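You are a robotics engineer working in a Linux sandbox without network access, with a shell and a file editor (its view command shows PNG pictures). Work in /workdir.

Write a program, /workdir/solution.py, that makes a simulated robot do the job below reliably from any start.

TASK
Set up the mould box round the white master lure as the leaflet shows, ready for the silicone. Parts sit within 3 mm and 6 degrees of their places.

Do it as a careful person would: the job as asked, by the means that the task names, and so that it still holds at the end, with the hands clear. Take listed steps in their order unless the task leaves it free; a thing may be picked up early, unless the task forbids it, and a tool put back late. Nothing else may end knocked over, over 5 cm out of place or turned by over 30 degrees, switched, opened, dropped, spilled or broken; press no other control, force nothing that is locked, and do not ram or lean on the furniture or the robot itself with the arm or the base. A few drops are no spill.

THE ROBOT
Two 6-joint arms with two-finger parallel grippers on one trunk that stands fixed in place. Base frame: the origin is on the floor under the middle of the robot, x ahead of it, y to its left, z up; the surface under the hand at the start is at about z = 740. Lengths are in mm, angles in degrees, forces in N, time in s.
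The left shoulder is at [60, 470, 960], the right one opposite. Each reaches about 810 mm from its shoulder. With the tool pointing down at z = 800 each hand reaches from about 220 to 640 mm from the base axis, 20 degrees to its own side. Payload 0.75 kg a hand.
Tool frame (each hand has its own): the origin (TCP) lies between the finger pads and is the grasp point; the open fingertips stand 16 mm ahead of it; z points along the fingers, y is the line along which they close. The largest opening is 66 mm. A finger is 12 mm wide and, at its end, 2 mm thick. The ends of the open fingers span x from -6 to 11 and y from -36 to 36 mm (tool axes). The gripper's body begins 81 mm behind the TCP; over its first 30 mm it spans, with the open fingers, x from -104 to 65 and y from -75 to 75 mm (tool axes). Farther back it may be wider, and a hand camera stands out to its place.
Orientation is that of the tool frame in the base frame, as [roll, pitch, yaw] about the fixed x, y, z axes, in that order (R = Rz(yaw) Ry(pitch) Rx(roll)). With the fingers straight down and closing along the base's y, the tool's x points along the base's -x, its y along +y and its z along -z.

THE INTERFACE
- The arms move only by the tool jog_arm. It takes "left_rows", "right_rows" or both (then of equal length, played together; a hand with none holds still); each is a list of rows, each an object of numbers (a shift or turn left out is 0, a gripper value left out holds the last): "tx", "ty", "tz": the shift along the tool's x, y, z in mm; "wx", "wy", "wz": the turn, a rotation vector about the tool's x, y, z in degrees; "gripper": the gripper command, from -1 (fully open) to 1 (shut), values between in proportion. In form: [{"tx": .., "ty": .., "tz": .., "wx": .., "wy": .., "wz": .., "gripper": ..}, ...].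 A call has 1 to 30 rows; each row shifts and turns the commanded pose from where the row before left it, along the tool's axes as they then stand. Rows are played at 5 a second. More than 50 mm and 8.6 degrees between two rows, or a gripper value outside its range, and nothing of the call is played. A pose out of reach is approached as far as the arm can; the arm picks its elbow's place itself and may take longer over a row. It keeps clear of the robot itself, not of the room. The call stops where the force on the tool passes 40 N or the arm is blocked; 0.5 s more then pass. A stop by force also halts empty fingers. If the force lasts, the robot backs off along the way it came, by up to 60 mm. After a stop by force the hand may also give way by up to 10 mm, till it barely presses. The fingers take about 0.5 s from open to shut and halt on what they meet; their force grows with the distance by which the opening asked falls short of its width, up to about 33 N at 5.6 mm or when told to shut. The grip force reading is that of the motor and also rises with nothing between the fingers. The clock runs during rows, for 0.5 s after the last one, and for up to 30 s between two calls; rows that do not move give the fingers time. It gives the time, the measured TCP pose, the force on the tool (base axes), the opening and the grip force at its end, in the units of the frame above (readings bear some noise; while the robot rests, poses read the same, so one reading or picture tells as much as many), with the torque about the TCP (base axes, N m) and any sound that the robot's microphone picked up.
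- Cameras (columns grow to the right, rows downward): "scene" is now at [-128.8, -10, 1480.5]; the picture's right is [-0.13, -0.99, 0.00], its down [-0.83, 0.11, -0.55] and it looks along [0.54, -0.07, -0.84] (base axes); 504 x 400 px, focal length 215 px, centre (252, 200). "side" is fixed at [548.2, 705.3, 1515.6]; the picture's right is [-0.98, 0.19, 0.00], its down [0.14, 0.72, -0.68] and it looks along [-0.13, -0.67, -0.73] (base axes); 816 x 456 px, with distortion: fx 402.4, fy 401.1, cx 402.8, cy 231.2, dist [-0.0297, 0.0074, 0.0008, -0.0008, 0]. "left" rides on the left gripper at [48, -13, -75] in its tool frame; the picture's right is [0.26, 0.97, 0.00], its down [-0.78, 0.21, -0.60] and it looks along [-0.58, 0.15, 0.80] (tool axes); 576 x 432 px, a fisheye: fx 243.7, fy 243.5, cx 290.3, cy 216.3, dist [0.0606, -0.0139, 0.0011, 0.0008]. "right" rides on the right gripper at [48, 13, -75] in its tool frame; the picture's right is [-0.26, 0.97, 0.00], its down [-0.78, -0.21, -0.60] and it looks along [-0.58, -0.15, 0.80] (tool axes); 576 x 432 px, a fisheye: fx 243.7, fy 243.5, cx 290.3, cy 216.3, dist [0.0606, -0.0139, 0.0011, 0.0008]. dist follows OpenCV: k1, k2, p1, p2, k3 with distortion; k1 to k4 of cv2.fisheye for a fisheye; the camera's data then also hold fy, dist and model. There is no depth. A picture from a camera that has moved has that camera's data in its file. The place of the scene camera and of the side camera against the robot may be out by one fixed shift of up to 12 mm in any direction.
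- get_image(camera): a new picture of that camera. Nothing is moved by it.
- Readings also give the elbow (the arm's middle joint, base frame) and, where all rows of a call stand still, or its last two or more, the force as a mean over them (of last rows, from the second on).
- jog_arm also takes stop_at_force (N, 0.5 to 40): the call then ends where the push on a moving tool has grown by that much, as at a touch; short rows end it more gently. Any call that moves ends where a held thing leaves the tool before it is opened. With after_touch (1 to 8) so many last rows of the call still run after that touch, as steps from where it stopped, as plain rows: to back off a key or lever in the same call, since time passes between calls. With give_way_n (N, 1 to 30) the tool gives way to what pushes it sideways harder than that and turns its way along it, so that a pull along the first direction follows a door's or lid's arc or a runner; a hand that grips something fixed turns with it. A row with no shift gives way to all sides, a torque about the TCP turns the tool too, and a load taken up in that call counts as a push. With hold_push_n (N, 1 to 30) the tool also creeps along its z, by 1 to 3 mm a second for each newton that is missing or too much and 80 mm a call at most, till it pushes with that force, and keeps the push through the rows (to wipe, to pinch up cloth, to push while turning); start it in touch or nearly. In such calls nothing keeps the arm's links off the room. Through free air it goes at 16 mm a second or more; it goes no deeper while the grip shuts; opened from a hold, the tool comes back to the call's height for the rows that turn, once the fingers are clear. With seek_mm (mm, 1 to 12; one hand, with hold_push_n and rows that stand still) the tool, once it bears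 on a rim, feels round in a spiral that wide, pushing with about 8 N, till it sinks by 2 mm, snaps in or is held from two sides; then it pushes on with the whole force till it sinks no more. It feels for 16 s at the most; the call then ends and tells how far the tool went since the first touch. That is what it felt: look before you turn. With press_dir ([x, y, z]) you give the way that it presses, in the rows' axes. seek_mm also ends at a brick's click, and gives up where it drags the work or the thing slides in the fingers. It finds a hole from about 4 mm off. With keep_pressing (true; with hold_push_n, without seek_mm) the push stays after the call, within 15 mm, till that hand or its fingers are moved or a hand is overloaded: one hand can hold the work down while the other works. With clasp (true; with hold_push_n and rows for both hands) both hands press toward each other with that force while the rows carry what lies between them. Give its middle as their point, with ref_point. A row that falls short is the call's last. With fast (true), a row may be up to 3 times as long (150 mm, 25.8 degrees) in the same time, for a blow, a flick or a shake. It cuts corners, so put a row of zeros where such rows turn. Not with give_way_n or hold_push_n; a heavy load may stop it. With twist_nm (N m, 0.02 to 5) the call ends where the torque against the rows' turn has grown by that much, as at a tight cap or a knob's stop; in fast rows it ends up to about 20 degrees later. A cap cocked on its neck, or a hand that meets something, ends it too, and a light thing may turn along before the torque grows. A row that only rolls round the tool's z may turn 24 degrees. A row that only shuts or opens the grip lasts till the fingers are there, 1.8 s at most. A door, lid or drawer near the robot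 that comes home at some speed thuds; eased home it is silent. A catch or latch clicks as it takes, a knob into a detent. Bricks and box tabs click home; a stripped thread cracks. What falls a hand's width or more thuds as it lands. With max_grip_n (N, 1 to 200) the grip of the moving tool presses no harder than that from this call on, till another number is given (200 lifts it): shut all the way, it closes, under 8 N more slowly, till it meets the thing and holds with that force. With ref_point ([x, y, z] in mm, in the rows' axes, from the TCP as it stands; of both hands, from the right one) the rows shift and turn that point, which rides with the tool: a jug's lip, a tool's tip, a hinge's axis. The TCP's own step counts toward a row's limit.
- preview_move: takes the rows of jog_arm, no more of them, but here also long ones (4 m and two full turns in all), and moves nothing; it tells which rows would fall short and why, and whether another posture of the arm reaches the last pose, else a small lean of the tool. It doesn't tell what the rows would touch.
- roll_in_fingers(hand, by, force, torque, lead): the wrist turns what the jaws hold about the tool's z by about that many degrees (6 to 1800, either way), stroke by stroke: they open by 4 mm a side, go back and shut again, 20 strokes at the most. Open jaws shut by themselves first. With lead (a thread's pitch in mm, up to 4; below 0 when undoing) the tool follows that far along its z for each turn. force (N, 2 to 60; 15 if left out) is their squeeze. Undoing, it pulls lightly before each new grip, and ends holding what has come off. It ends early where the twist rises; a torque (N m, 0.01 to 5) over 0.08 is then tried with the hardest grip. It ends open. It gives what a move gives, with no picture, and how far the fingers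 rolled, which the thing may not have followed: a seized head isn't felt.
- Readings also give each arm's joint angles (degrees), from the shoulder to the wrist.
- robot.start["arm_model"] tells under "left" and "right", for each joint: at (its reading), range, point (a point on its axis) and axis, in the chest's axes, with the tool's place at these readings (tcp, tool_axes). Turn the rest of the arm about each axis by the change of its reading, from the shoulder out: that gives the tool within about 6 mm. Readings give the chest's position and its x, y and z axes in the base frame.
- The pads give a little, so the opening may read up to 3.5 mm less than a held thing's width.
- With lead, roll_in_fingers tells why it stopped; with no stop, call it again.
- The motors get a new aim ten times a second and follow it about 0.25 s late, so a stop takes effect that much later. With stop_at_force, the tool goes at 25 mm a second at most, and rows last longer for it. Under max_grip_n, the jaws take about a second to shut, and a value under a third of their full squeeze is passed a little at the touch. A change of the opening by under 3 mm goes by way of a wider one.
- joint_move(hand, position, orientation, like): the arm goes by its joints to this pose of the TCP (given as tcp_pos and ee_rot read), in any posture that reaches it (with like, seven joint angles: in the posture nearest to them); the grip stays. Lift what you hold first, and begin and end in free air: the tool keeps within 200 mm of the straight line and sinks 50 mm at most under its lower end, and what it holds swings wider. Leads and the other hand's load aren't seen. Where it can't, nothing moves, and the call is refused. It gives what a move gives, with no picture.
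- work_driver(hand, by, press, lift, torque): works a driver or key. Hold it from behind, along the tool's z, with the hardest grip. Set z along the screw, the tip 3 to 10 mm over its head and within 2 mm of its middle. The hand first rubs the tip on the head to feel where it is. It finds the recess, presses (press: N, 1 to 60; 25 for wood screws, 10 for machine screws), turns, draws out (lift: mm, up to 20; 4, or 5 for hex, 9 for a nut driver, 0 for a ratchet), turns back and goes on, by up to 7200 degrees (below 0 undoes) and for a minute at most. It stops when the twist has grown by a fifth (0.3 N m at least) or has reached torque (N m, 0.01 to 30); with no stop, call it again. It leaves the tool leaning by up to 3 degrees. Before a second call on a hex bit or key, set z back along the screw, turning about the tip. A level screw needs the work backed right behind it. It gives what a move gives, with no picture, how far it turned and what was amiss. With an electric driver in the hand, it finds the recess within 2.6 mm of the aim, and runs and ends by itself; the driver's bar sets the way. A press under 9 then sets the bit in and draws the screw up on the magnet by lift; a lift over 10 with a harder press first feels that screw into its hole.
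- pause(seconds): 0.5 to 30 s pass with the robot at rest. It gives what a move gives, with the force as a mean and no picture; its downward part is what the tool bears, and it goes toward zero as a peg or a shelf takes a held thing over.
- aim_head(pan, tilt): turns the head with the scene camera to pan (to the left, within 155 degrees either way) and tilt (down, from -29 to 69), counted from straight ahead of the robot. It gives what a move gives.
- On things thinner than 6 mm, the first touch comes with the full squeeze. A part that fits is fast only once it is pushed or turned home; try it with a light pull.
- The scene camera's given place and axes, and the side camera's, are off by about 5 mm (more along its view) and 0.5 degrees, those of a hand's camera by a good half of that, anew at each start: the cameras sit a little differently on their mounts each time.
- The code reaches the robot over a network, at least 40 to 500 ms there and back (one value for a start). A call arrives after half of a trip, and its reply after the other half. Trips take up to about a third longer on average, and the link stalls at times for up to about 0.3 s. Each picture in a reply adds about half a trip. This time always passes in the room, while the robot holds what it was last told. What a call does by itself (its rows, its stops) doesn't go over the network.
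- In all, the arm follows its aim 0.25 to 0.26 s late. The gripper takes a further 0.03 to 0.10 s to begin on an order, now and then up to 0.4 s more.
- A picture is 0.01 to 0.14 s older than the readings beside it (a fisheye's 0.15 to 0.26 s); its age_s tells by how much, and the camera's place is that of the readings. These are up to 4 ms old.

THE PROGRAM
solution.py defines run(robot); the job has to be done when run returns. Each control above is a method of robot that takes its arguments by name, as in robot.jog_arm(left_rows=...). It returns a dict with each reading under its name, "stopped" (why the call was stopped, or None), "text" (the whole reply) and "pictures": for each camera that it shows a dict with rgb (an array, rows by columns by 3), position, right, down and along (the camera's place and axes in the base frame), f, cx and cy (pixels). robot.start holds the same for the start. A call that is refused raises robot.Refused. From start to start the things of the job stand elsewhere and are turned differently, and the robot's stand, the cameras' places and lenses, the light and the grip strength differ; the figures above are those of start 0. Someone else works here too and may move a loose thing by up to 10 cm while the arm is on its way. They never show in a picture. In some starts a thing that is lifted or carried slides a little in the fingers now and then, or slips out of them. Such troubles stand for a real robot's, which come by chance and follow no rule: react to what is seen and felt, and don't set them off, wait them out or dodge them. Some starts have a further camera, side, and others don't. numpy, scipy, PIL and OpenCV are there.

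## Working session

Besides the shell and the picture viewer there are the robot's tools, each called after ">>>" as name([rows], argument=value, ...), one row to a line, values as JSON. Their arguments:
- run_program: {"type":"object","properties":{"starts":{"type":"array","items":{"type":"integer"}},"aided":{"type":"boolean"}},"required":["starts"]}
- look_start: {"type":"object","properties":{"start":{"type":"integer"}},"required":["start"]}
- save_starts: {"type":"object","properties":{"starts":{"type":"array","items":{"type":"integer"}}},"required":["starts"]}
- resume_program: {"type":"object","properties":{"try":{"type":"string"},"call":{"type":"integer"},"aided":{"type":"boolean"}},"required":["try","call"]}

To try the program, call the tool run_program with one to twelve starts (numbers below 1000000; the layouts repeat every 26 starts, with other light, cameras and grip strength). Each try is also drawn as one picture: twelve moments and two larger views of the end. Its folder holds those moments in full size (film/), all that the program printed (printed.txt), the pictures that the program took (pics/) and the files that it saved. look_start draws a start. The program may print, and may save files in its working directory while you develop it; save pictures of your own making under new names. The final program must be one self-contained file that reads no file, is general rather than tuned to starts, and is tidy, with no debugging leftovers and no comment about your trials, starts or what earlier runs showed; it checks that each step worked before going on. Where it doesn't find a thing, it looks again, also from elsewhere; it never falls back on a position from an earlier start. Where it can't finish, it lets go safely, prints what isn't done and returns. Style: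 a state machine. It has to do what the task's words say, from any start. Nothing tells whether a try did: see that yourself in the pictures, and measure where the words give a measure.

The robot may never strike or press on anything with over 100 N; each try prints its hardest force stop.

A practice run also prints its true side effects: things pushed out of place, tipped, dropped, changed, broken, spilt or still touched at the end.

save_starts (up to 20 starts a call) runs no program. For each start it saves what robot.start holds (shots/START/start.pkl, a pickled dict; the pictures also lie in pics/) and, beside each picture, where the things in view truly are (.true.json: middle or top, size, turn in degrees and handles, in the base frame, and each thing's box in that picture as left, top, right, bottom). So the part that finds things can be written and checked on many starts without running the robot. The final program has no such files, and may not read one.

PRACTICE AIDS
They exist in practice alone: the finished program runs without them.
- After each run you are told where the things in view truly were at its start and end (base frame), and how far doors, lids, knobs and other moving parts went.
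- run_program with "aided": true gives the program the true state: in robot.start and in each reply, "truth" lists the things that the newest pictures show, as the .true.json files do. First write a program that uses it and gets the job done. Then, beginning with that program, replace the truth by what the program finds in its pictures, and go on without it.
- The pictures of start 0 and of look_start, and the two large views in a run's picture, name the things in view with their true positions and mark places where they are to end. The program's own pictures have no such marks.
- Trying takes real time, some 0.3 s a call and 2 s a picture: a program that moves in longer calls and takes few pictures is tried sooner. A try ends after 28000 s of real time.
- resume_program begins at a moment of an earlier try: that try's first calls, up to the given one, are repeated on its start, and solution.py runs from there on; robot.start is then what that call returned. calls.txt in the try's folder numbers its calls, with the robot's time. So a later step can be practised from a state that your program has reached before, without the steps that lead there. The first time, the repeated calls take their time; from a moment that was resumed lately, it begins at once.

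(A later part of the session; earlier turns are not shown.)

```bash
cd /workdir && cat parts/57_finder.py parts/30_vision.py
```

```text
# ---------------------------------------------------------------- finding things

def table_tint(views):
    """The colour that a camera gives to the grey table."""
    points = np.array(list(itertools.product(range(300, 700, 12), range(-600, 460, 12), [TABLE])))
    tints = []
    for view in views:
        seen = view.colours(view.project(points[view.sees(points, grow=4)])[None])[0]
        seen = seen[seen[:, 2] > np.percentile(seen[:, 2], 90) - .35]
        tints.append(np.median(seen[seen[:, 1] < np.percentile(seen[:, 1], 30) + .06], 0))
    return np.median(tints, 0)


def blurred(image, millimetres):
    return cv2.GaussianBlur(image, (0, 0), millimetres / Overhead.PITCH)


def paleness(red, yellow, light):
    around = cv2.morphologyEx(blurred(light, 2), cv2.MORPH_OPEN, np.ones((35, 35), np.uint8))
    return ramp(light - around, .06, .25) * ramp(-yellow, -.16, -.08)


def glint(red, yellow, light):
    detail = np.abs(light - blurred(light, 3))
    return ramp(blurred(detail * ramp(-yellow, -.3, -.15), 3), .01, .09)


STAINS = {
    'plate': lambda red, yellow, light: ramp(-red - yellow, .02, .14) * ramp(-light, 0, .3) * ramp(red - yellow, -.2, -.1),
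    'wood': lambda red, yellow, light: ramp(yellow, .08, .17) * ramp(red, .04, .1),
    'bed': lambda red, yellow, light: ramp(yellow - red, .22, .36) * ramp(-red, .1, .2),
    'wedge': lambda red, yellow, light: ramp(red - .8 * yellow, .28, .5),
    'peg': lambda red, yellow, light: ramp(yellow - 1.5 * red, .1, .28) * ramp(yellow, .3, .55) * ramp(red, -.05, .05),
    'wall': lambda red, yellow, light: ramp(red, .3, .42) * ramp(yellow - .6 * red, -.05, .08) * ramp(red - .55 * yellow, 0, .1),
    'print': lambda red, yellow, light: ramp(np.abs(light - blurred(light, 18)), .04, .16),
    'lure': paleness, 'post': glint}


class Overhead:
    """Views laid flat on a level plane, leaving out where they show the given things."""

    PITCH = 1.5

    def __init__(self, views, low, high, z, things=()):
        xs, ys = (np.arange(a, b, self.PITCH) for a, b in zip(low, high))
        self.points = np.stack(np.meshgrid(xs, ys, [z], indexing='ij'), -1)[:, :, 0]
        self.layers, coarse = [], self.points[1::3, 1::3]
        for view in views:
            sight = coarse - view.eye
            ground = view.eye + sight * (view.eye[2] - TABLE - 1) / (view.eye[2] - z)
            seen = view.sees(ground.reshape(-1, 3), things, 3).reshape(coarse.shape[:2])
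            weight = seen * (view.eye[2] - z) / norm(sight, axis=-1) ** 3 * 1e5
            if weight.max() > .3:
                pixels = cv2.resize(view.project(coarse), None, fx=3, fy=3)[:len(xs), :len(ys)]
                weight = cv2.resize(weight, None, fx=3, fy=3)[:len(xs), :len(ys)]
                self.layers.append(((view.colours(pixels) - view.arm.tint).astype(np.float32), weight.astype(np.float32) ** 2))
        self.points = self.points[:3 * coarse.shape[0], :3 * coarse.shape[1]]

    def stain(self, name):
        """How much each spot looks like the named stuff, the nearer views counting more."""
        total, weights = np.zeros((2, *self.points.shape[:2]), np.float32)
        for colours, weight in self.layers:
            total += weight * STAINS[name](*np.moveaxis(colours, -1, 0))
            weights += weight
        return total / (weights + .02)

    def peaks(self, name, outline, yaws, count, least, allowed=1):
        """The places and turns at which an outline best takes in the stain."""
        stain, size = self.stain(name), int(norm(outline, axis=1).max() / self.PITCH) + 10
        merit, best_yaw = np.zeros((2, *stain.shape), np.float32)
        for yaw in yaws:
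            inside = np.zeros((2 * size + 1, 2 * size + 1), np.float32)
            cv2.fillPoly(inside, [np.round(outline @ rz(yaw)[1::-1, :2].T / self.PITCH + size).astype(np.int32)], 1)
            around = cv2.dilate(inside, np.ones((15, 15), np.uint8)) - inside
            fit = cv2.filter2D(stain, -1, inside / inside.sum() - .5 * around / around.sum(), borderType=cv2.BORDER_CONSTANT) * allowed
            best_yaw[fit > merit], merit = yaw, np.maximum(fit, merit)
        found = []
        while len(found) < count and merit.max() > least:
            at = np.unravel_index(merit.argmax(), merit.shape)
            found.append(Match(pose(rz(best_yaw[at]), self.points[at]), score=merit[at]))
            near = np.abs(apply(inv(found[-1].pose), self.points)[..., :2]) < 1.3 * np.abs(outline).max(0) + 5
            merit[near.all(-1)] = 0
        return found


WORKSPACE = np.array([(225., -720), (870, 560)])


def rough_landmarks(views):
    """First guesses at the plate and the two boards."""
    overhead = Overhead(views, (270, -650), (720, 500), BOARD + 5)
    plates = overhead.peaks('plate', rectangle(135, 60), range(0, 180, 5), 1, .05)
    boards = overhead.peaks('wood', rectangle(145, 120), range(-40, 41, 4), 2, .3)
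    if len(plates) + len(boards) < 3:
        raise Setback('the plate and the two boards were not all seen')
    walls = overhead.stain('wall')
    boards.sort(key=lambda board: walls[norm(overhead.points - board.pose[:3, 3], axis=-1) < 120].mean())
    return {name: pose(peak.pose[:3, :3], (*peak.pose[:2, 3], z)) for name, peak, z in zip(
        LANDMARKS, plates + boards, (TABLE + PLATE_TOP, BOARD, BOARD))}


def nearest_views(views, point, count, blockers=()):
    seeing = [view for view in views if view.sees((point + np.r_[np.eye(3), -np.eye(3)] * 6), blockers).mean() > .6]
    return sorted(seeing, key=lambda view: norm(view.eye - point))[:count]


def merit(match):
    return match.score * match.count / (match.count + 15)


def best_match(shape, guesses, views, sigmas, blockers=(), finalists=3):
    """Fits a shape from each guess roughly, and the most promising of them exactly."""
    rough = [search(shape, T, views, upright_spread(T, sigmas), blockers, (1, .4), 400) for T in guesses]
    best = sorted(rough, key=lambda m: -m.score)[:finalists]
    return max((locate(shape, m.pose, views, upright_spread(m.pose, np.array(sigmas) * .5), blockers) for m in best), key=merit)


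def find_surroundings(scene, views):
    """Adds the table with the wall at its right end, and the leaflet that stands behind the plate."""
    blockers = scene.things(['room', 'leaflet'])
    corners = [shift(x, y, TABLE) for x in range(220, 400, 50) for y in range(-770, -580, 50)]
    scene.fixtures['room'] = ROOM, best_match(ROOM, corners, views, (20, 20, 0, 0, 0, .7), blockers).pose
    behind = scene.pose_of('plate')[:2, 3] + np.array([(80, -450), (450, 450)])
    for peak in Overhead(views, *behind, BOARD, blockers).peaks('print', rectangle(50, LEAFLET_HALF), range(-24, 25, 4), 1, .02):
        feet = [shift(0, 0, TABLE - BOARD) @ peak.pose @ shift(x, y, 0) for x in (-90, -70, -50) for y in (-25, 25)]
        facing = sorted(views, key=lambda view: -Edges(view, LEAFLET, feet[2]).count)[:6]
        scene.fixtures['leaflet'] = LEAFLET, best_match(LEAFLET, feet, facing, (10, 20, 0, 0, 0, 4), blockers, 4).pose


def find_plate(scene, views):
    """Looks for the plate all over the table."""
    for peak in Overhead(views, *WORKSPACE, BOARD + 10).peaks('plate', rectangle(135, 60), range(0, 180, 5), 1, .03):
        guesses = [pose(peak.pose[:3, :3] @ R, (*peak.pose[:2, 3], TABLE + PLATE_TOP)) for R in turns(2)]
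        T = min(guesses, key=lambda T: angle(T[:3, 0], scene.pose_of('plate')[:3, 0]))
        scene.move('plate', best_match(PLATE, [T] * 4, views, (8, 8, 0, 0, 0, 3)).pose)


def follow_board(scene, name, view):
    """Brings a board and the parts on it up to date from a view; tells whether it was plainly seen."""
    shape, T = scene.fixtures[name]
    match = locate(shape, T, [view], upright_spread(T, (4, 4, .5, .2, .2, 1.5)), scene.things([name]), 3)
    plain = match.score > .5 and match.count > 60
    if plain:
        scene.move(name, T @ step(gap(T, match.pose) * FLAT))
    return plain


Look = collections.namedtuple('Look', 'stain height outline yaws attitudes fallen', defaults=[()])
HALF_TURN = range(0, 180, 6)
LOOKS = {'bed': [Look('bed', 18, rectangle(100, 29), HALF_TURN, turns(2))],
         'lure': [Look('lure', 12, circle(1) * (72, 17), HALF_TURN, turns(2), BELLY_UP)],
         'wedge': [Look('wedge', 12, circle(11), [0], turns(12) + [R @ rx(s * 100) for R in turns(8) for s in (1, -1)])],
         'peg': [Look('peg', 13, circle(5), [0], turns(1) + [R @ ry(90) for R in turns(10)])],
         'post': [Look('post', 58, circle(12), [0], turns(16)[:4]), Look('post', 17, rectangle(31, 11), HALF_TURN, [ry(90)])],
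         'long wall': [Look('wall', 40, rectangle(97, 8), HALF_TURN, turns(1)), Look('wall', 8, rectangle(97, 25), HALF_TURN, [rx(90)])],
         'short wall': [Look('wall', 40, rectangle(26, 8), HALF_TURN, turns(1)), Look('wall', 8, rectangle(26, 25), HALF_TURN, [rx(90)])]}
LABEL = Shape([block((-141, -112), (-46, 46), (-9, 1))])


def rest_on(ground, kind, T):
    """The pose let down onto the ground, and whether the ground is level under it."""
    points = apply(T, kind.cloud)
    floors = np.maximum(ground.floor(points), TABLE)
    return shift(0, 0, floors.mean() - points[:, 2].min()) @ T, np.ptp(floors) < 1


def fit_resting(scene, kind, guesses, views, doubt, but=()):
    """The best fit of a part that rests near one of the guessed poses."""
    blockers = scene.things(but)
    ground = Obstacles(blockers)
    rested = [rest_on(ground, kind, T) for T in guesses]
    views = nearest_views(views, rested[0][0][:3, 3] + 3 * Z, 4, blockers)
    if not views:
        return Match(guesses[0])
    turn = min(12, 80 * doubt / kind.shape.radius)
    lean = 0 if all(level for _, level in rested) else 4
    match = best_match(kind.shape, [T for T, _ in rested], views, (doubt, doubt, .5 + lean, .5 + lean, .5 + lean, turn), blockers)
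    T, level = rest_on(ground, kind, match.pose)
    if level:
        upright = max(np.r_[np.eye(3), -np.eye(3)] @ T[:3, :3].T, key=lambda axis: axis[2])
        T = rest_on(ground, kind, pose(turn_onto(upright, Z) @ T[:3, :3], T[:3, 3]))[0]
    lean = (2 if kind.name == 'lure' else .3) if level else 5
    return locate(kind.shape, T if level else match.pose, views, upright_spread(T, (2, 2, .6 if level else 2, lean, lean, 3)), blockers)


def refit(scene, part, views, doubt):
    """A closer fit of a part that is already known; a lying peg is tried both ways round."""
    kind, blockers = part.kind, scene.things([part])
    lean = 2 if kind.name == 'lure' else .5
    sigmas = (doubt, doubt, .8, lean, lean, min(8, 60 * doubt / kind.shape.radius))
    yaws = (0, 180) if kind.name == 'peg' and abs(part.pose[2, 2]) < .5 else (0,)
    near = max((locate(kind.shape, T, views, upright_spread(T, sigmas), blockers, 3)
                for T in (nudge(part.pose, np.r_[0, 0, 0, 0, 0, yaw]) for yaw in yaws)), key=merit)
    around = [shift(x, y, 0) @ near.pose for radius in (1.5, 3) for x, y in circle(radius * doubt, count=int(4 * radius))]
    far = best_match(kind.shape, around, views, sigmas, blockers, 4)
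    return far if merit(far) > merit(near) + .05 else near


def candidates(scene, kind, look, views, count, on_plate):
    """Where the pictures have a part's colour and outline, on the table or else on the plate."""
    if on_plate:
        corners = apply(scene.pose_of('plate'), PLATE.corners)[:, :2]
        known = [(part.kind.shape, part.pose) for part in scene.parts if LOOKS[part.kind.name][0].stain == look.stain]
        overhead = Overhead(views, corners.min(0) - 60, corners.max(0) + 60, TABLE + 2 * PLATE_TOP + 6 + look.height, known)
        return overhead.peaks(look.stain, look.outline, look.yaws, count, .08)
    known = scene.things(['room', *LANDMARKS] + [part for part in scene.parts if part.kind.wall and look.stain == 'post'])
    if look.stain in ('lure', 'post'):
        known += [scene.fixtures['plate']] + [(LABEL, scene.pose_of(name)) for name in ('parts board', 'walls board')]
    overhead = Overhead(views, *WORKSPACE, TABLE + look.height, known)
    floors = Obstacles([scene.fixtures['room']]).floor(overhead.points.reshape(-1, 3))
    on_table = (floors.round() == TABLE).reshape(overhead.points.shape[:2]).astype(np.uint8)
    return overhead.peaks(look.stain, look.outline, look.yaws, count, .08, cv2.erode(on_table, np.ones((9, 9), np.uint8)))


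def find_parts(scene, kind, views, count, on_plate=(False,)):
    """Matches for up to so many parts of a kind that the scene does not hold yet, the best first."""
    matches = []
    for look, where in itertools.product(LOOKS[kind.name], on_plate):
        for peak in candidates(scene, kind, look, views, count + 2, where):
            for attitudes in [look.attitudes] + [look.fallen] * bool(look.fallen and kind in scene.dropped):
                matches.append(fit_resting(scene, kind, [peak.pose @ pose(R) for R in attitudes], views, 4))
                matches[-1].score *= min(1, .5 + 1.5 * peak.score)
    found, known = [], [(kind.shape, part.pose) for part in scene.parts if part.kind is kind]
    for match in sorted(matches, key=lambda m: -m.score):
        taken = known + [(kind.shape, other.pose) for other in found]
        if match.score > .42 and not (taken and Obstacles(taken).distance(apply(match.pose, kind.cloud * .6)).min() < 0):
            found.append(match)
    return found[:count]


def relocate(scene, part, views, doubt):
    """A closer fit of a known part; where that is poor, the part is sought afresh round its place, in any attitude."""
    match = refit(scene, part, views, doubt)
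    if match.score < .7:
        rest = copy.copy(scene)
        rest.parts = [other for other in scene.parts if other is not part]
        for other in find_parts(rest, part.kind, views, 2, (False, True)):
            if norm(other.pose[:3, 3] - part.pose[:3, 3]) < 60 and merit(other) > merit(match) + .08:
                return other
    return match


# ---------------------------------------------------------------- pictures

class View:
    """A picture with its lens and the camera's pose in the base frame."""

    def __init__(self, picture):
        self.rgb = np.ascontiguousarray(picture['rgb'][..., :3])
        self.focal = np.array([picture['f'], picture.get('fy', picture['f'])])
        self.centre = np.array([picture['cx'], picture['cy']])
        self.fisheye = picture.get('model') == 'fisheye'
        self.dist = np.array(picture.get('dist', np.zeros(4)), float)[:4] * (1, 1, self.fisheye, self.fisheye)
        u, _, vt = np.linalg.svd(np.column_stack([picture['right'], picture['down'], picture['along']]))
        self.pose = pose(u @ vt, picture['position'])
        self.tone = np.log(cv2.GaussianBlur(self.rgb.astype(np.float32), (0, 0), .7) + 40)
        self.arm, self.joints, self.opening, self.mount = None, None, 0., np.eye(4)

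    def _stretch(self, t):
        return 1 + np.polyval([*self.dist[::-1], 0], t * t)

    def image_of(self, points):
        """Pixels of points in the camera's own frame."""
        r = np.hypot(points[..., 0], points[..., 1]) + 1e-9
        t = np.arctan2(r, points[..., 2])
        t = np.minimum(t, 1.5) if self.fisheye else np.tan(np.minimum(t, 1.2))
        return points[..., :2] * (t * self._stretch(t) / r)[..., None] * self.focal + self.centre

    def project(self, points):
        return self.image_of(apply(inv(self.pose), points))

    def rays(self, pixels):
        x = (np.asarray(pixels, float) - self.centre) / self.focal
        t = r = norm(x, axis=-1) + 1e-9
        for _ in range(6):
            t = r / self._stretch(t)
        t = t if self.fisheye else np.arctan(t)
        return np.concatenate([x * (np.sin(t) / r)[..., None], np.cos(t)[..., None]], -1) @ self.pose[:3, :3].T

    def on_plane(self, pixels, z):
        rays = self.rays(pixels)
        return self.eye + rays * ((z - self.eye[2]) / np.minimum(rays[..., 2], -1e-3))[..., None]

    @property
    def eye(self):
        return self.pose[:3, 3]

    @property
    def tool(self):
        return self.pose @ inv(self.mount)

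    def colours(self, pixels):
        """Redness, yellowness and lightness at the pixels, as logarithms."""
        red, green, blue = np.moveaxis(np.log(np.exp(sample(self.tone, pixels)) - 30), -1, 0)
        return np.stack([red - green, green - blue, blue], -1)

    def framed(self, pixels, margin=4):
        height, width = self.rgb.shape[:2]
        inside = ((pixels >= margin) & (pixels < (width - 1 - margin, height - 1 - margin))).all(-1)
        return inside & (norm(pixels - self.centre, axis=-1) < (1.15 * self.focal[0] - margin if self.fisheye else 1e4))

    def sees(self, points, blockers=(), grow=1.2):
        """Which points are in the picture and hidden neither by the fingers nor by the blockers."""
        seen = self.framed(self.project(points))
        for shape, T in [*(finger_poses(self.tool, self.opening) if self.arm else ()), *blockers]:
            if seen.any():
                local = inv(T)
                seen[seen] = ~shape.hides(apply(local, self.eye), apply(local, points[seen]), grow)
        return seen


def sample(image, pixels):
    pixels = pixels.astype(np.float32)
    return cv2.remap(image, pixels[..., 0], pixels[..., 1], cv2.INTER_LINEAR, borderMode=cv2.BORDER_REPLICATE)


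class Edges:
    """The edges that a shape at pose T shows in a view, and how they shift with that pose."""

    def __init__(self, view, shape, T, blockers=(), most=500):
        points, along, border = shape.outline(apply(inv(T), view.eye))
        keep = np.flatnonzero(view.sees(apply(T, points), blockers))
        keep = keep[np.linspace(0, len(keep) - 1, min(most, len(keep))).astype(int)]
        points, along, M = points[keep], along[keep], inv(view.pose) @ T
        self.view, self.points, self.border, self.count = view, points, border[keep], len(keep)
        self.pixels = view.image_of(apply(M, points))
        slopes = np.stack([view.image_of(apply(M, points + .01 * e)) - self.pixels for e in np.eye(3)], -1) / .01
        self.tangent = unit(np.einsum('nij,nj->ni', slopes, along))
        self.normal = self.tangent[:, ::-1] * (1, -1)
        moves = np.einsum('ni,nij->nj', self.normal, slopes)
        self.jacobian = np.hstack([moves, np.radians(np.cross(points, moves))])
        _, cell, crowd = np.unique((self.pixels // 2.5) @ (1, 1e4), return_inverse=True, return_counts=True)
        self.share = 1 / crowd[cell]

    def strength(self, reach):
        """How much the picture changes across each edge, at offsets of half a pixel up to the reach."""
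        offsets = np.arange(-reach - 1, reach + 1.01, .5)
        at = self.pixels[:, None] + offsets[:, None] * self.normal[:, None]
        tone = sum(sample(self.view.tone, at + k * self.tangent[:, None]) for k in (-1.3, 0, 1.3)) / 3
        slope = (tone[:, 4:] - tone[:, :-4]) / 2
        grey = slope.mean(2)
        return offsets[2:-2], np.sqrt(grey ** 2 + 4 * ((slope - grey[..., None]) ** 2).mean(2))

    def nearest(self, reach):
        """Offset and strength of the picture's edge nearest to each of the shape's."""
        offsets, E = self.strength(reach + 1)
        peak = (E[:, 1:-1] >= E[:, :-2]) & (E[:, 1:-1] > E[:, 2:])
        merit = peak * np.minimum(E[:, 1:-1], 2 * CLEAR_EDGE) * np.exp(-(offsets[1:-1] / reach) ** 2)
        k, i = merit.argmax(1) + 1, np.arange(self.count)
        a, b, c = E[i, k - 1], E[i, k], E[i, k + 1]
        return offsets[k] + .25 * (a - c) / np.minimum(a - 2 * b + c, -1e-6), b * (merit.max(1) > 0)


CLEAR_EDGE = .05


class Match:
    """A shape's pose as found in pictures, with how well it is pinned down and borne out."""

    def __init__(self, T, information=np.zeros((6, 6)), score=0., count=0):
        self.pose, self.information, self.score, self.count = T, information, score, count


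def search(shape, T, views, spread, blockers=(), scales=(1, .5, .25), count=1500):
    """Tries poses round T, spread as given (columns: one-sigma steps), for the one richest in edges."""
    for scale in scales:
        tries = RNG.normal(size=(count, spread.shape[1])) @ spread.T * scale * RNG.uniform(.3, 1.3, (count, 1))
        tries[0], merit, seen = 0, np.zeros(count), 0
        for view in views:
            edges = Edges(view, shape, T, blockers, 200)
            if edges.count:
                moved = tries @ edges.jacobian.T
                reach = int(min(45, np.percentile(np.abs(moved[:100]), 98) + 3))
                E = gaussian_filter1d(np.minimum(edges.strength(reach)[1] / (2 * CLEAR_EDGE), 1), max(1, reach / 6), 1)
                index = np.clip(np.round((moved + reach) * 2).astype(int), 0, E.shape[1] - 1)
                merit += E[np.arange(edges.count), index] @ edges.share
                seen += edges.share.sum()
        T = T @ step(tries[merit.argmax()])
    return Match(T, score=merit.max() / (seen + 10), count=seen)


def refine(shape, T, views, spread, blockers=(), reaches=(4, 3, 2, 2), anchor=None):
    """Draws the shape's edges onto the pictures' by robust least squares, within the spread."""
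    held = np.zeros(spread.shape[1]) if anchor is None else np.linalg.lstsq(spread, gap(anchor, T), rcond=None)[0]
    for reach in reaches:
        edges = [e for e in (Edges(view, shape, T, blockers) for view in views) if e.count]
        if sum(e.count for e in edges) < 8:
            return Match(T)
        offset, strength = np.hstack([e.nearest(reach) for e in edges])
        J, share = np.vstack([e.jacobian for e in edges]), np.hstack([e.share for e in edges])
        A, d = J @ spread, np.zeros(spread.shape[1])
        for _ in range(6):
            weight = share * np.minimum(strength / CLEAR_EDGE, 1) ** 2 / (1 + ((offset - A @ d) / (.3 * reach)) ** 2) ** 2
            d = np.linalg.solve(A.T @ (A * weight[:, None]) + np.eye(len(d)), A.T @ (weight * offset) - held)
        T, held = T @ step(spread @ d), held + d
    agrees = (np.abs(offset - A @ d) < .9) * np.minimum(strength / CLEAR_EDGE, 1)
    return Match(T, J.T @ (J * weight[:, None]), np.average(agrees, weights=share), len(agrees))


def locate(shape, T, views, spread, blockers=(), tries=1):
    matches = [refine(shape, search(shape, T, views, spread, blockers).pose, views, spread, blockers, anchor=T)
               for _ in range(tries)]
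    return max(matches, key=lambda m: m.score)


def spread_about(T, frame, sigmas):
    """Steps of the pose T that shift it along, and turn it about, the axes of another frame."""
    columns = [gap(T, frame @ step(np.eye(6)[i] * .01) @ inv(frame) @ T) * s / .01 for i, s in enumerate(sigmas) if s]
    return np.array(columns).T


def upright_spread(T, sigmas):
    return spread_about(T, shift(T[:3, 3]), sigmas)
```

```bash
cd /workdir && cat parts/40_scene.py && grep -n "peg" runs/017_start11/log.txt | sed -n 1,60p | cut -c1-200
```

```text
# ---------------------------------------------------------------- kinds of part and how they are gripped

RISE = 45.
Pinch = collections.namedtuple('Pinch', 'at facings width cost tilts', defaults=[55])


class Kind:
    """A kind of part.

    rims: the heights over its seat at which it passes an edge; pinches: where and how it may be gripped;
    skews, rolls: the angles by which the fingers may be askew to it, about the vertical and about its length;
    drop: the height from which it may be left to settle; pitch: the angle at which it is fed in, one corner first;
    blind: the cost of a grip that shows the camera no end of it.
    """

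    def __init__(self, name, shape, rims, symmetries, pinches, skews=(), rolls=(), drop=0, pitch=0, blind=0):
        self.name, self.shape, self.rims, self.drop, self.pitch, self.wall = name, shape, rims, drop, pitch, 'wall' in name
        self.skews, self.rolls = ([0] + [sign * a for a in angles for sign in (1, -1)] for angles in (skews, rolls))
        self.rise = max(RISE, rims[0] + 14)
        self.symmetries = np.array([pose(R) for R in symmetries])
        cloud = np.vstack([shape.corners, shape.creases[::2, :3], shape.skin[::20, :3]])
        chosen = [0]
        while len(chosen) < 60:
            chosen.append(norm(cloud[:, None] - cloud[chosen], axis=2).min(1).argmax())
        self.cloud = cloud[chosen]
        choices = [(pinch, facing, tilt) for pinch in pinches for facing in pinch.facings
                   for tilt in range(-pinch.tilts, pinch.tilts + 1, 5)]
        self.grips = np.array([pose(facing @ ry(tilt) @ DOWN, pinch.at) @ shift(-TIP) for pinch, facing, tilt in choices])
        self.widths = np.array([pinch.width for pinch, _, _ in choices])
        sights = np.array([apply(inv(grip), self.cloud) for grip in self.grips]) - CAMERA_AT
        aside = np.degrees(np.arctan2(sights[..., 0], sights[..., 2])).max(1)
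        self.grip_costs = np.array([pinch.cost for pinch, _, _ in choices]) + blind * ramp(aside, 4, 14)


def turns(count):
    return [rz(360 * i / count) for i in range(count)]


def wall_pinches(along_top, lying):
    """Grips on a wall's top edge, and across its face for when it lies flat."""
    return ([Pinch((x, 0, z), turns(1), 4.6, abs(x) / 60 + (z - 10) / 10) for x in along_top for z in (10, 15)]
            + [Pinch((x, y, 0), [rx(90) @ R for R in turns(2)], 50, 6 - y, tilts) for x in lying for y, tilts in ((1.5, 10), (0, 35))])


ACROSS, ALONG, SKEWS = turns(2), turns(4)[1::2], (15, 30, 45)
BELLY_UP = [R @ ry(2) @ rx(180) @ ry(-2) for R in ACROSS]
KINDS = {kind.name: kind for kind in (
    Kind('bed', BED, [RECESS_DEPTH], turns(1), [Pinch((x, 0, -1), ACROSS, 58, abs(x) / 15) for x in (0, 15, -15, 35, -35)],
         rolls=(5, 10), drop=3),
    Kind('lure', LURE, [7], turns(1),
         [Pinch((x, y, z), facings, width, abs(x + 18) / 12) for z, facings in ((-4, ACROSS), (4, BELLY_UP))
          for x, y, width in ((-12, 0, 36), (-25, 0, 37), (4, -.5, 34), (-50, -1.5, 30), (24, -1.5, 28))], skews=SKEWS, drop=6, blind=1),
    Kind('wedge', WEDGE, [POCKET_DEPTH], turns(1), [Pinch((2, 0, 0), ACROSS, 17, 0), Pinch((0, 0, 0), ALONG, 28, 0)], skews=SKEWS[:2]),
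    Kind('peg', PEG, [HOLE_DEPTH], turns(24), [Pinch((x, 0, 2), turns(1), 8.3, abs(x) / 4, 75) for x in (0, 1.5, -1.5)]),
    Kind('post', POST, [SOCKET_DEPTH + BED_RISE, SOCKET_DEPTH], turns(4) + [R @ rx(180) for R in turns(4)],
         [Pinch((0, 0, z), turns(1), 19.7, cost, 90) for z, cost in ((13, 0), (19, .3), (3, .8))] + [Pinch((0, 0, 0), [rx(90)], 62, 6, 90)],
         skews=SKEWS),
    Kind('long wall', LONG_WALL, [62 - SOCKET_DEPTH, BED_RISE], turns(2), wall_pinches((-75, -60, -45, -20, 0, 20, 45), (0, 35, -35)),
         skews=SKEWS[:1], rolls=(4, 8), pitch=3.8, blind=3),
    Kind('short wall', SHORT_WALL, [62 - SOCKET_DEPTH, BED_RISE], turns(2), wall_pinches((0, 8, -8, 16, -16), (0, 14, -14)),
         skews=SKEWS[:1], pitch=12))}


class Part:
    """A part with its pose, the fixture that it moves with, and the place that it has been put in."""

    def __init__(self, kind, T, on=None):
        self.kind, self.pose, self.on, self.place = KINDS[kind], T, on, None


class Place:
    """Where a part belongs, in the frame of the plate or of the bed."""

    def __init__(self, kind, on, at, yaws=(0,)):
        self.kind, self.on, self.poses, self.part = KINDS[kind], on, [pose(rz(yaw), at) for yaw in yaws], None

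    def outward(self, base):
        return unit(base[:3, :2] @ self.poses[0][:2, 3])


def places_in_order():
    """The leaflet's steps after the plate, each a list of places."""
    return [[Place('bed', 'plate', (0, 0, PLATE_TOP - RECESS_DEPTH + 8), (0, 180))],
            [Place('lure', 'bed', (-9.5, 2, BED_TOP + LURE_RISE))],
            [Place('wedge', 'bed', (83.9, 0, BED_TOP - POCKET_DEPTH + 9.5))],
            [Place('peg', 'bed', (x, y, BED_TOP - HOLE_DEPTH + 10.5)) for x, y in HOLES],
            [Place('post', 'plate', (x, y, PLATE_TOP - SOCKET_DEPTH + 31)) for x, y in SOCKETS],
            [Place('long wall', 'plate', (0, y, PLATE_TOP + 25)) for y in (32, -32)],
            [Place('short wall', 'plate', (x, 0, PLATE_TOP + 25), (90,)) for x in (103, -103)]]


# ---------------------------------------------------------------- the table and what is in the way on it

def finger_cloud():
    points = np.vstack([polyhedron(solid.points, 5 if i == 0 else 12)[:, :3] for i, solid in enumerate(FINGERS[1].solids)])
    return np.vstack([FINGERS[1].solids[0].points, points[np.unique((points / 5).round(), axis=0, return_index=True)[1]]])


FINGER_CLOUD = finger_cloud()
HAND_BALLS = np.array([(x, y, -96, 16) for x in (-16, 16) for y in np.linspace(-62, 62, 7)]
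                      + [(x, y, z, 18) for x, z in ((-88, -108), (-74, -122)) for y in (-8, 8)]
                      + [(-45, 0, -122, 24), (0, 0, -130, 42), (0, 0, -170, 42), (0, 0, -205, 46)], float)
FINGER_BALLS = np.array([(4, 1, 12, 6), (3.5, 2.5, 3, 8), (2.5, 5, -9, 10.5), (1, 9, -24, 15), (0, 14, -42, 21), (0, 18, -64, 25)])
GUARD_BALLS = np.array([(0, 0, -40, 72), (-90, 0, -125, 38), (0, 0, -200, 46)], float)
LEAFLET_HALF, LEAFLET_LENGTH, LEAFLET_LEAN = 208., 290., 25.
LEAFLET = Shape([Solid([(x, y, z) for y in (-LEAFLET_HALF, LEAFLET_HALF)
                        for x, _, z in (0 * X, 220 * X, ry(LEAFLET_LEAN) @ Z * LEAFLET_LENGTH)])],
                [apply_to_creases(pose(ry(LEAFLET_LEAN - 90)), rim(rectangle(LEAFLET_LENGTH / 2, LEAFLET_HALF, (LEAFLET_LENGTH / 2, 0)), 0, Z, 6))])
TABLE_WIDTH, TABLE_CORNER = 1200., 180.
TABLE_OUTLINE = np.array([(0, 0), (560, 0), (560, TABLE_WIDTH), *circle(TABLE_CORNER, (TABLE_CORNER, TABLE_WIDTH - TABLE_CORNER), 24)[6:13]])
ROOM = Shape([Solid([(x * (1 + (x == 560)), y, z) for x, y in TABLE_OUTLINE for z in (-60, 0)]), block((-600, 1200), (-100, 0), (-60, 900))],
             [edge[None] for edge in rim(TABLE_OUTLINE, 0, Z, 8) if edge[0] < 559])
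ROBOT = Shape([block((-600, 135), (-700, 700), (0, 865))])


def from_robot(tools):
    """How far the hand stays outside the zone that the robot keeps free round its own stand."""
    x, _, z = np.moveaxis(tools[..., :3, :3] @ GUARD_BALLS[:, :3].T + tools[..., :3, 3:], -2, 0)
    return (np.hypot(np.maximum(x - 160, 0), np.maximum(z - 850, 0)) - GUARD_BALLS[:, 3]).min(-1)


def hand_balls(opening):
    """Middles and radii of balls that take in either hand, in its tool frame."""
    half = np.vstack([FINGER_BALLS + (0, opening / 2, 0, 0), (50, 13, -88, 18)])
    return np.vstack([HAND_BALLS, half, half * (1, -1, 1, 1)])


class Scene:
    """What is known to stand where."""

    def __init__(self):
        self.fixtures = {'robot': (ROBOT, np.eye(4))}
        self.parts, self.dropped = [], set()
        self.steps = places_in_order()

    @property
    def places(self):
        return sum(self.steps, [])

    def next_places(self):
        """The empty places of the first step that is not done."""
        return next(filter(None, ([place for place in places if not place.part] for places in self.steps)), [])

    def parts_of(self, kind):
        return [part for part in self.parts if part.kind is kind]

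    def pose_of(self, fixture):
        return self.fixtures[fixture][1]

    def move(self, fixture, T):
        """Takes a fixture to a new pose, with the parts on it."""
        shape, old = self.fixtures[fixture]
        self.fixtures[fixture] = shape, T
        for part in self.parts:
            if part.on == fixture:
                part.pose = T @ inv(old) @ part.pose

    def base_of(self, place):
        return self.pose_of('plate') if place.on == 'plate' else self.parts_of(KINDS['bed'])[0].pose

    def seats(self, place):
        return [self.base_of(place) @ T for T in place.poses]

    def assembly(self):
        """The plate and the upper edges of what is seated in it, as one shape, and the parts that went into that."""
        parts = [part for part in self.parts if part.place and part.place.on == 'plate']
        solids, creases = list(PLATE.solids), [PLATE.creases]
        for part in parts:
            T = inv(self.pose_of('plate')) @ part.pose
            edges = apply_to_creases(T, part.kind.shape.creases)
            solids += [Solid(apply(T, solid.points)) for solid in part.kind.shape.solids]
            creases.append(edges[edges[:, 2] > edges[:, 2].max() - 1])
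        return Shape(solids, creases), parts

    def things(self, but=()):
        """Shape and pose of everything, leaving out the named fixtures and the given parts."""
        return ([thing for name, thing in self.fixtures.items() if name not in but]
                + [(part.kind.shape, part.pose) for part in self.parts if part not in but])


class Obstacles:
    """Convex solids in the base frame, for quick distances."""

    def __init__(self, things):
        solids = [(solid, T) for shape, T in things for solid in shape.solids]
        self.planes = [solid.planes @ inv(T) for solid, T in solids]
        corners = [apply(T, solid.points) for solid, T in solids]
        self.low, self.high = np.array([c.min(0) for c in corners]), np.array([c.max(0) for c in corners])

    def distance(self, points, within=25.):
        """Each point's distance from the nearest solid, up to a limit."""
        found = np.full(len(points), within)
        for i in np.flatnonzero(((points.min(0) - within < self.high) & (points.max(0) + within > self.low)).all(1)):
            outside = np.maximum(self.low[i] - points, points - self.high[i]).max(1)
            near = outside < found
            if near.any():
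                d = (points[near] @ self.planes[i][:, :3].T + self.planes[i][:, 3]).max(1)
                found[near] = np.minimum(found[near], np.maximum(d, outside[near]))
        return found

    def floor(self, points):
        """The height of the highest surface at each point's x and y."""
        found = np.zeros(len(points))
        for planes, low, high in zip(self.planes, self.low, self.high):
            inside = np.flatnonzero(((points[:, :2] > low[:2]) & (points[:, :2] < high[:2])).all(1))
            if len(inside):
                up = planes[:, 2] > -1e-3
                z = -(points[inside, :2] @ planes[:, :2].T + planes[:, 3]) / np.where(up, np.maximum(planes[:, 2], 1e-3), planes[:, 2])
                top = z[:, up].min(1)
                found[inside] = np.maximum(found[inside], top * (top > z[:, ~up].max(1)))
        return found

    def from_fingers(self, tools, opening):
        points = np.vstack([(FINGER_CLOUD + (0, opening / 2, 0)) * (1, side, 1) for side in (1, -1)])
        return self.distance(np.vstack([apply(T, points) for T in tools])).min()

    def from_body(self, hand, tools):
        balls = np.vstack([HAND_BALLS, (50, 13 * HANDS[hand], -88, 18)])
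        return (self.distance(np.vstack([apply(T, balls[:, :3]) for T in tools]), 70) - np.tile(balls[:, 3], len(tools))).min()


8:  79.0 c42    short wall [ 430 -360  777] t0; short wall [ 446 -469  777] t0; long wall [ 502 -406  777] t0; long wall [ 567 -397  777] t0; bed [667 286 753] t3; lure [470 303 758] t4; wedge [358  9
57: 361.6 c174 CHOOSE peg [560.9 399.8 744.5] -> [66.2 19.0] l tilt50 o24[2 0 2]   cpu 61
59: 375.7 c177 CHOOSE peg [560.6 398.8 744.8] -> [ 66.2 -19.0] l tilt15 o24[2 0 2] SPOT [367.4 -82.2 744.4]  cpu 69
65: 419.2 c197 CHECK peg CHOOSE p59 0.81/49 TRUE [-0.9 -1.2 -0.0] t90
66: 419.2 c197 CHOOSE peg [368.4 -84.4 744.3] -> [66.2 19.0] r tilt-34 o14[-2  0  2]   cpu 79
68: 439.9 c201 CHOOSE peg [367.6 -84.4 744.3] -> [ 66.2 -19.0] r tilt50 o24[2 0 2]   cpu 86
70: 454.7 c204 CHOOSE peg [368.3 -84.2 744.3] -> [66.2 19.0] r tilt-33 o14[-2  0  2]   cpu 93
72: 468.6 c207 CHOOSE peg [369.8 -84.5 743.9] -> [66.2 19.0] r tilt40 o18[2 0 2]   cpu 100
80: 514.4 c230   judge peg True 0.96/37 [-0.1 -0.1 -0.1 -0.1 -0.1 -0.0] [ 0.1 -0.1] 0.93/410 TRUE [-0.4  0.2  0.0] t0
81: 514.4 c230 CHECK peg CHOOSE p69 0.96/37 TRUE [-0.4  0.2  0.0] t0
82: 514.4 c230 CHOOSE peg [584.6 151.2 759.3] -> [ 66.2 -19.0] l tilt24 o24[0 0 2]   cpu 104
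93: 569.3 c262   judge peg True 0.84/33 [ 0.0  0.2 -0.0  0.1 -0.1 -0.0] [ 0.2 -0.0] 0.89/489 TRUE [-1.3  0.7  0.0] t0
94: 569.3 c262 CHECK peg CHOOSE p77 0.84/33 TRUE [-1.3  0.7  0.0] t0
95: 569.3 c262 CHOOSE peg [307.8  96.2 750.4] -> [-79.0  19.0] r tilt10 o24[0 0 2]   cpu 107
103: 613.9 c287   judge peg True 0.47/37 [ 0.5  0.5  0.1 -0.2  0.0 -0.0] [0.7 0.1] 0.80/401 TRUE [1.0 0.8 0.0] t0
104: 613.9 c287 CHECK peg CHOOSE p84 0.47/37 TRUE [1.0 0.8 0.0] t0
105: 613.9 c287 CHOOSE peg [377.4  39.6 750.4] -> [-79.0 -19.0] r tilt5 o24[0 0 2]   cpu 110
113: 646.7 c310   judge peg True 0.77/37 [-0.1 -0.8 -0.1 -0.0 -0.1 -0.0] [ 0.8 -0.0] 0.83/266 TRUE [-0.9 -0.7  0.0] t0
114: 646.7 c310 CHECK peg CHOOSE p91 0.77/37 TRUE [-0.9 -0.7  0.0] t0
```

```bash
cd /workdir && sed -n 55,82p runs/017_start11/log.txt | cut -c1-190; cat tmp/ev.py; python3 tmp/ev.py 017_start11 54 55 56 59 60 61 62 63 r=30 size=300 cols=4
```

```text
 361.6 c174   judge wedge True 0.75/110 [-0.0 -0.0  0.3  0.4 -0.5 -0.4] [0.2 0.4] 0.90/463 TRUE [0.0 0.3 0.5] t0
 361.6 c174 CHECK wedge CHOOSE p53 0.75/110 TRUE [0.0 0.3 0.5] t0
 361.6 c174 CHOOSE peg [560.9 399.8 744.5] -> [66.2 19.0] l tilt50 o24[2 0 2]   cpu 61
 375.7 c177 APPROACH CHOOSE p54 0.96/40 [560.6 398.8 744.8] [558.0, 404.0, 744.0]
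 375.7 c177 CHOOSE peg [560.6 398.8 744.8] -> [ 66.2 -19.0] l tilt15 o24[2 0 2] SPOT [367.4 -82.2 744.4]  cpu 69
 392.7 c180 APPROACH GRASP p55 0.92/30 [560.0 398.9 744.7] [558.0, 404.0, 744.0]
 403.6 c189 GRASP p57 hold [-1.2 -0.0 -1.6 -0.2  8.7 -0.3] 0.45/22 0.53/15 SLID o7.5 F 33.1
 410.7 c190 CARRY SET_DOWN l tilt24 o18[0 0 2] [367.4 -82.2 744.4] 
 410.7 c191     look p58 hold [-1.0  0.0 -1.7 -0.2  8.3 -0.3] 0.76/21 0.80/22 o7.5
 419.2 c196 SET_DOWN CHECK p58
 419.2 c197 CHECK peg CHOOSE p59 0.81/49 TRUE [-0.9 -1.2 -0.0] t90
 419.2 c197 CHOOSE peg [368.4 -84.4 744.3] -> [66.2 19.0] r tilt-34 o14[-2  0  2]   cpu 79
 439.9 c201 APPROACH CHOOSE p60 1.00/9 [367.6 -84.4 744.3] [368.0, -82.0, 744.0]
 439.9 c201 CHOOSE peg [367.6 -84.4 744.3] -> [ 66.2 -19.0] r tilt50 o24[2 0 2]   cpu 86
 454.7 c204 APPROACH CHOOSE p61 0.82/47 [368.3 -84.2 744.3] [368.0, -82.0, 744.0]
 454.7 c204 CHOOSE peg [368.3 -84.2 744.3] -> [66.2 19.0] r tilt-33 o14[-2  0  2]   cpu 93
 468.6 c207 APPROACH CHOOSE p62 0.71/12 [369.8 -84.5 743.9] [368.0, -82.0, 744.0]
 468.6 c207 CHOOSE peg [369.8 -84.5 743.9] -> [66.2 19.0] r tilt40 o18[2 0 2]   cpu 100
 486.1 c211 APPROACH GRASP p63 0.78/51 [367.9 -83.3 743.7] [368.0, -82.0, 744.0]
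 496.2 c219 GRASP p65 hold [-1.0 -0.1  0.3 -0.0  0.6 -0.0] 0.72/26 0.72/26 o7.5 F 33.6
 502.2 c221   obs p66 [-1.3 -2.7 43.3  0.3 -0.0 -0.0] 0.95/435 hold [-1.0 -0.2  0.3 -0.0  0.5 -0.0] 0.83/26 0.84/26 o7.5 TRUE [-2.4 -1.8 45.0] t0
 504.5 c223   obs p67 [-0.0 -0.6 15.5  0.3  1.0 -0.0] 0.92/425 hold [-1.0 -0.2  0.0  0.1 -0.4  0.0] 0.80/26 0.83/26 o7.5 TRUE [-0.4  0.2 17.0] t0
 507.0 c224     hover [-0.1  0.8 12.9 -0.2 -0.0 -0.0]
 509.6 c226     sink  [-0.0  0.2  0.5 -0.0  0.2 -0.0] F [-11.8, -18.2, 8.5]
 509.6 c227   obs p68 [ 0.7  0.5  0.1 -0.1 -0.8  0.0] 0.88/375 hold [-1.0 -0.2  0.3 -0.0  0.3 -0.0] 0.79/22 0.79/22 o7.5 TRUE [-0.4  1.2  2.0] t1
 514.4 c230   judge peg True 0.96/37 [-0.1 -0.1 -0.1 -0.1 -0.1 -0.0] [ 0.1 -0.1] 0.93/410 TRUE [-0.4  0.2  0.0] t0
 514.4 c230 CHECK peg CHOOSE p69 0.96/37 TRUE [-0.4  0.2  0.0] t0
 514.4 c230 CHOOSE peg [584.6 151.2 759.3] -> [ 66.2 -19.0] l tilt24 o24[0 0 2]   cpu 104
"""usage: ev.py RUN p1 p2 ... [z=zoom r=radius]  -> tmp/a.png : logged views with the fits drawn"""
import sys; sys.path.insert(0,'/workdir/tmp')
from lib import *
class FakeArm:
    def __init__(s,hand,mount,tint): s.hand,s.mount,s.tint=hand,mount,tint
    def place_view(s,v): return v
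SH={n:k.shape for n,k in KINDS.items()}|LANDMARKS|{'room':ROOM,'leaflet':LEAFLET,'assembly':PLATE}
def events(run): return pickle.load(open(f'/workdir/runs/{run}/ev.pkl','rb'))
def mkview(e):
    _,n,hand,joints,opening,P,mount,tint,jpg,(f,c,d),truth=e
    v=View(dict(rgb=cv2.imdecode(jpg,1),f=f[0],fy=f[1],cx=c[0],cy=c[1],model='fisheye',dist=d,right=P[:3,0],down=P[:3,1],along=P[:3,2],position=P[:3,3]))
    v.arm,v.joints,v.opening,v.mount,v.n,v.truth=FakeArm(hand,mount,tint),joints,opening,mount,n,truth
    return v
def views_of(ev): return {e[1]:e for e in ev if e[0]=='view'}
def show(spec,out='/workdir/tmp/a.png',r=None,cols=3,plain=False,size=480):
    ims,labs=[],[]
    for run,ns in spec:
        ev=events(run); V=views_of(ev)
        for n in ns:
            if n not in V: continue
            v=mkview(V[n]); last={}
            for e in ev:
                if e[0]=='match' and e[1]==n and e[2]: last[e[2]]=e
            items=[] if plain else [(SH[k],v.pose@inv(e[7])@e[4]) for k,e in last.items()]
            if r: ims.append(zoom(v,items,apply(v.tool,TIP),r,size))
            else:
                im=None
                for i,it in enumerate(items): im=draw(v,[it],1,im,[(255,0,255),(0,255,255),(0,255,0),(255,255,0)][i%4])
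                ims.append(im if im is not None else draw(v,[],1))
            labs.append(f'{run} p{n} {v.arm.hand} '+' '.join('%s %.2f/%d'%(k,e[5],e[6]) for k,e in last.items()))
    sheet(ims,out,cols,labs)
if __name__=='__main__':
    spec,kw=[],{}
    for a in sys.argv[1:]:
        if '=' in a: k,x=a.split('='); kw[k]=eval(x)
        elif 'start' in a: spec.append((a,[]))
        else: spec[-1][1].append(int(a))
    show(spec,**kw)
```

View /workdir/tmp/a.png

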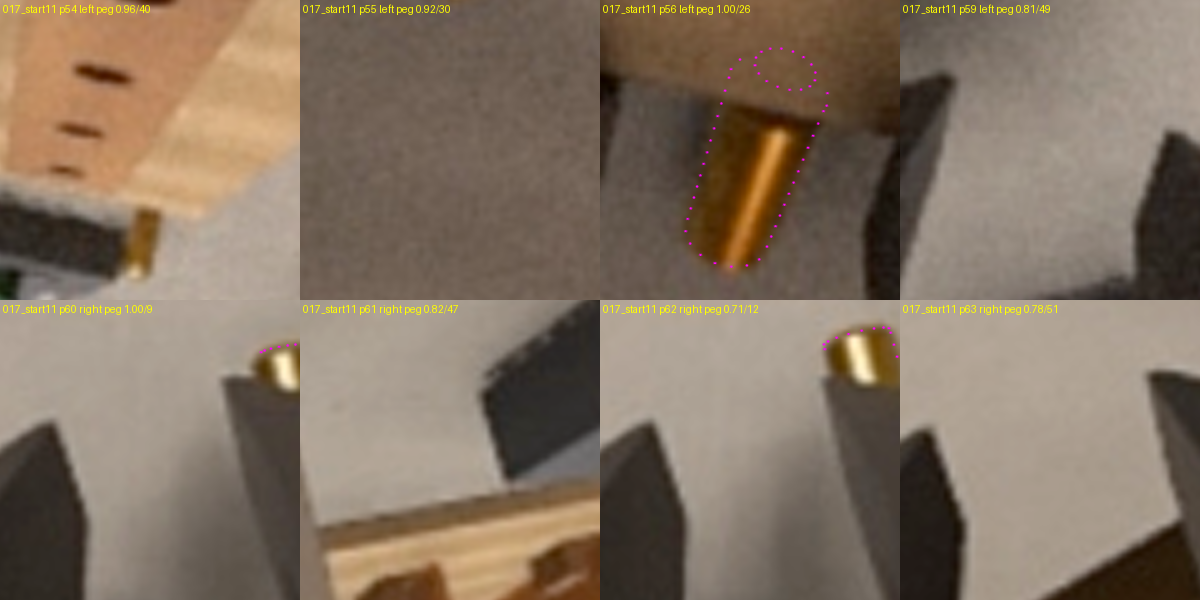

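```bash
cd /workdir && grep -n "" runs/017_start16/log.txt | sed -n 52,84p | cut -c1-190; python3 tmp/ev.py 017_start16 50 51 52 53 54 55 56 57 r=45 size=300 cols=4
```

```text
52: 310.1 c147 CHOOSE peg [421.7 405.0 746.3] -> [ 66.2 -19.0] l tilt51 o24[2 0 2]   cpu 49
53: 324.0 c151 APPROACH CHOOSE p48 0.85/50 [422.9 405.8 746.4] [424.0, 406.0, 744.0]
54: 324.0 c151 CHOOSE peg [422.9 405.8 746.4] -> [ 66.2 -19.0] l tilt-33 o24[-2  0  2]   cpu 57
55: 338.4 c153 APPROACH CHOOSE p49 0.82/34 [422.9 405.1 746.3] [424.0, 406.0, 744.0]
56: 338.4 c153 CHOOSE peg [422.9 405.1 746.3] -> [ 66.2 -19.0] l tilt51 o24[2 0 2]   cpu 61
57: 347.5 c155 APPROACH CHOOSE p50 0.85/50 [422.7 405.8 746.5] [424.0, 406.0, 744.0]
58: 347.5 c155 CHOOSE peg [422.7 405.8 746.5] -> [ 66.2 -19.0] l tilt-32 o24[-2  0  2]   cpu 70
59: 362.4 c157 APPROACH CHOOSE p51 0.62/35 [422.5 405.2 746.3] [424.0, 406.0, 744.0]
60: 362.4 c157 CHOOSE peg [422.5 405.2 746.3] -> [ 66.2 -19.0] l tilt52 o24[2 0 2]   cpu 76
61: 374.2 c159 APPROACH CHOOSE p52 0.92/50 [422.9 406.1 746.4] [424.0, 406.0, 744.0]
62: 374.2 c159 CHOOSE peg [422.9 406.1 746.4] -> [ 66.2 -19.0] l tilt-32 o24[-2  0  2]   cpu 84
63: 387.7 c161 APPROACH CHOOSE p53 0.80/31 [422.7 405.0 746.2] [424.0, 406.0, 744.0]
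64: 387.7 c161 CHOOSE peg [422.7 405.0 746.2] -> [ 66.2 -19.0] l tilt51 o24[2 0 2]   cpu 87
65: 396.2 c163 APPROACH CHOOSE p54 0.94/50 [423.6 405.9 746.4] [424.0, 406.0, 744.0]
66: 396.2 c163 CHOOSE peg [423.6 405.9 746.4] -> [ 66.2 -19.0] l tilt-32 o24[-2  0  2]   cpu 95
67: 409.9 c165 APPROACH GRASP p55 0.88/33 [422.8 404.3 746.3] [424.0, 406.0, 744.0]
68: 419.2 c172 GRASP SETBACK the peg was not gripped p56
69: 424.7 c175 RECOVER CHOOSE p56
70: 438.4 c180 INSPECT CHOOSE p58
71: 456.6 c187 SEARCH CHOOSE p61
72: 456.6 c187 CHOOSE peg [423.1 408.2 744.7] -> [ 66.2 -19.0] l tilt50 o24[2 0 2]   cpu 106
73: 470.4 c189 APPROACH GRASP p62 0.91/55 [423.6 407.6 744.6] [425.0, 408.0, 744.0]
74: 481.9 c198 GRASP p64 hold [-1.8  0.3  0.7 -0.1 -0.2  0.0] 0.81/24 0.84/23 o7.4 F 32.7
75: 491.1 c201   obs p65 [-1.4  2.4 40.6 -0.2  0.1  0.0] 0.97/197 hold [-1.8  0.3  0.6 -0.1  0.2 -0.0] 1.00/24 1.00/24 o7.4 TRUE [-0.7  3.3 43.0] t1
76: 493.2 c203   obs p66 [-0.0  0.3 16.5  0.1  0.1 -0.0] 0.99/208 hold [-1.8  0.2  0.7  0.0  0.1  0.1] 1.00/24 1.00/24 o7.4 TRUE [ 0.3  1.3 19.0] t1
77: 499.8 c206     hover [ 0.4 -0.3 11.2  0.1 -0.0 -0.0]
78: 502.3 c208     sink  [-0.1 -0.4 -1.5  0.1 -0.0 -0.0] F [-11.2, 11.9, 4.7]
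79: 502.3 c209   obs p67 [ 0.3 -0.6 -1.7  0.1  0.2  0.0] 1.00/193 hold [-1.8  0.2  0.7  0.0  0.5  0.1] 1.00/20 1.00/20 o7.4 TRUE [0.3 0.3 1.0] t1
80: 506.6 c212   judge peg True 1.00/37 [ 0.4 -0.3  0.1 -0.0  0.1 -0.0] [0.5 0.1] 0.98/307 TRUE [0.3 0.3 0.0] t0
81: 506.6 c212 CHECK peg CHOOSE p68 1.00/37 TRUE [0.3 0.3 0.0] t0
82: 506.6 c212 CHOOSE peg [548.8  67.9 750.5] -> [-79.0  19.0] l tilt15 o24[0 0 2]   cpu 109
83: 515.6 c215 APPROACH GRASP p69 0.83/46 [548.9  68.1 750.3] [550.0, 68.0, 750.0]
84: 527.1 c224 GRASP p71 hold [ 0.6  0.2  0.1 -0.4 -1.7  0.1] 0.71/26 1.00/24 SLID o7.4 F 32.9
```

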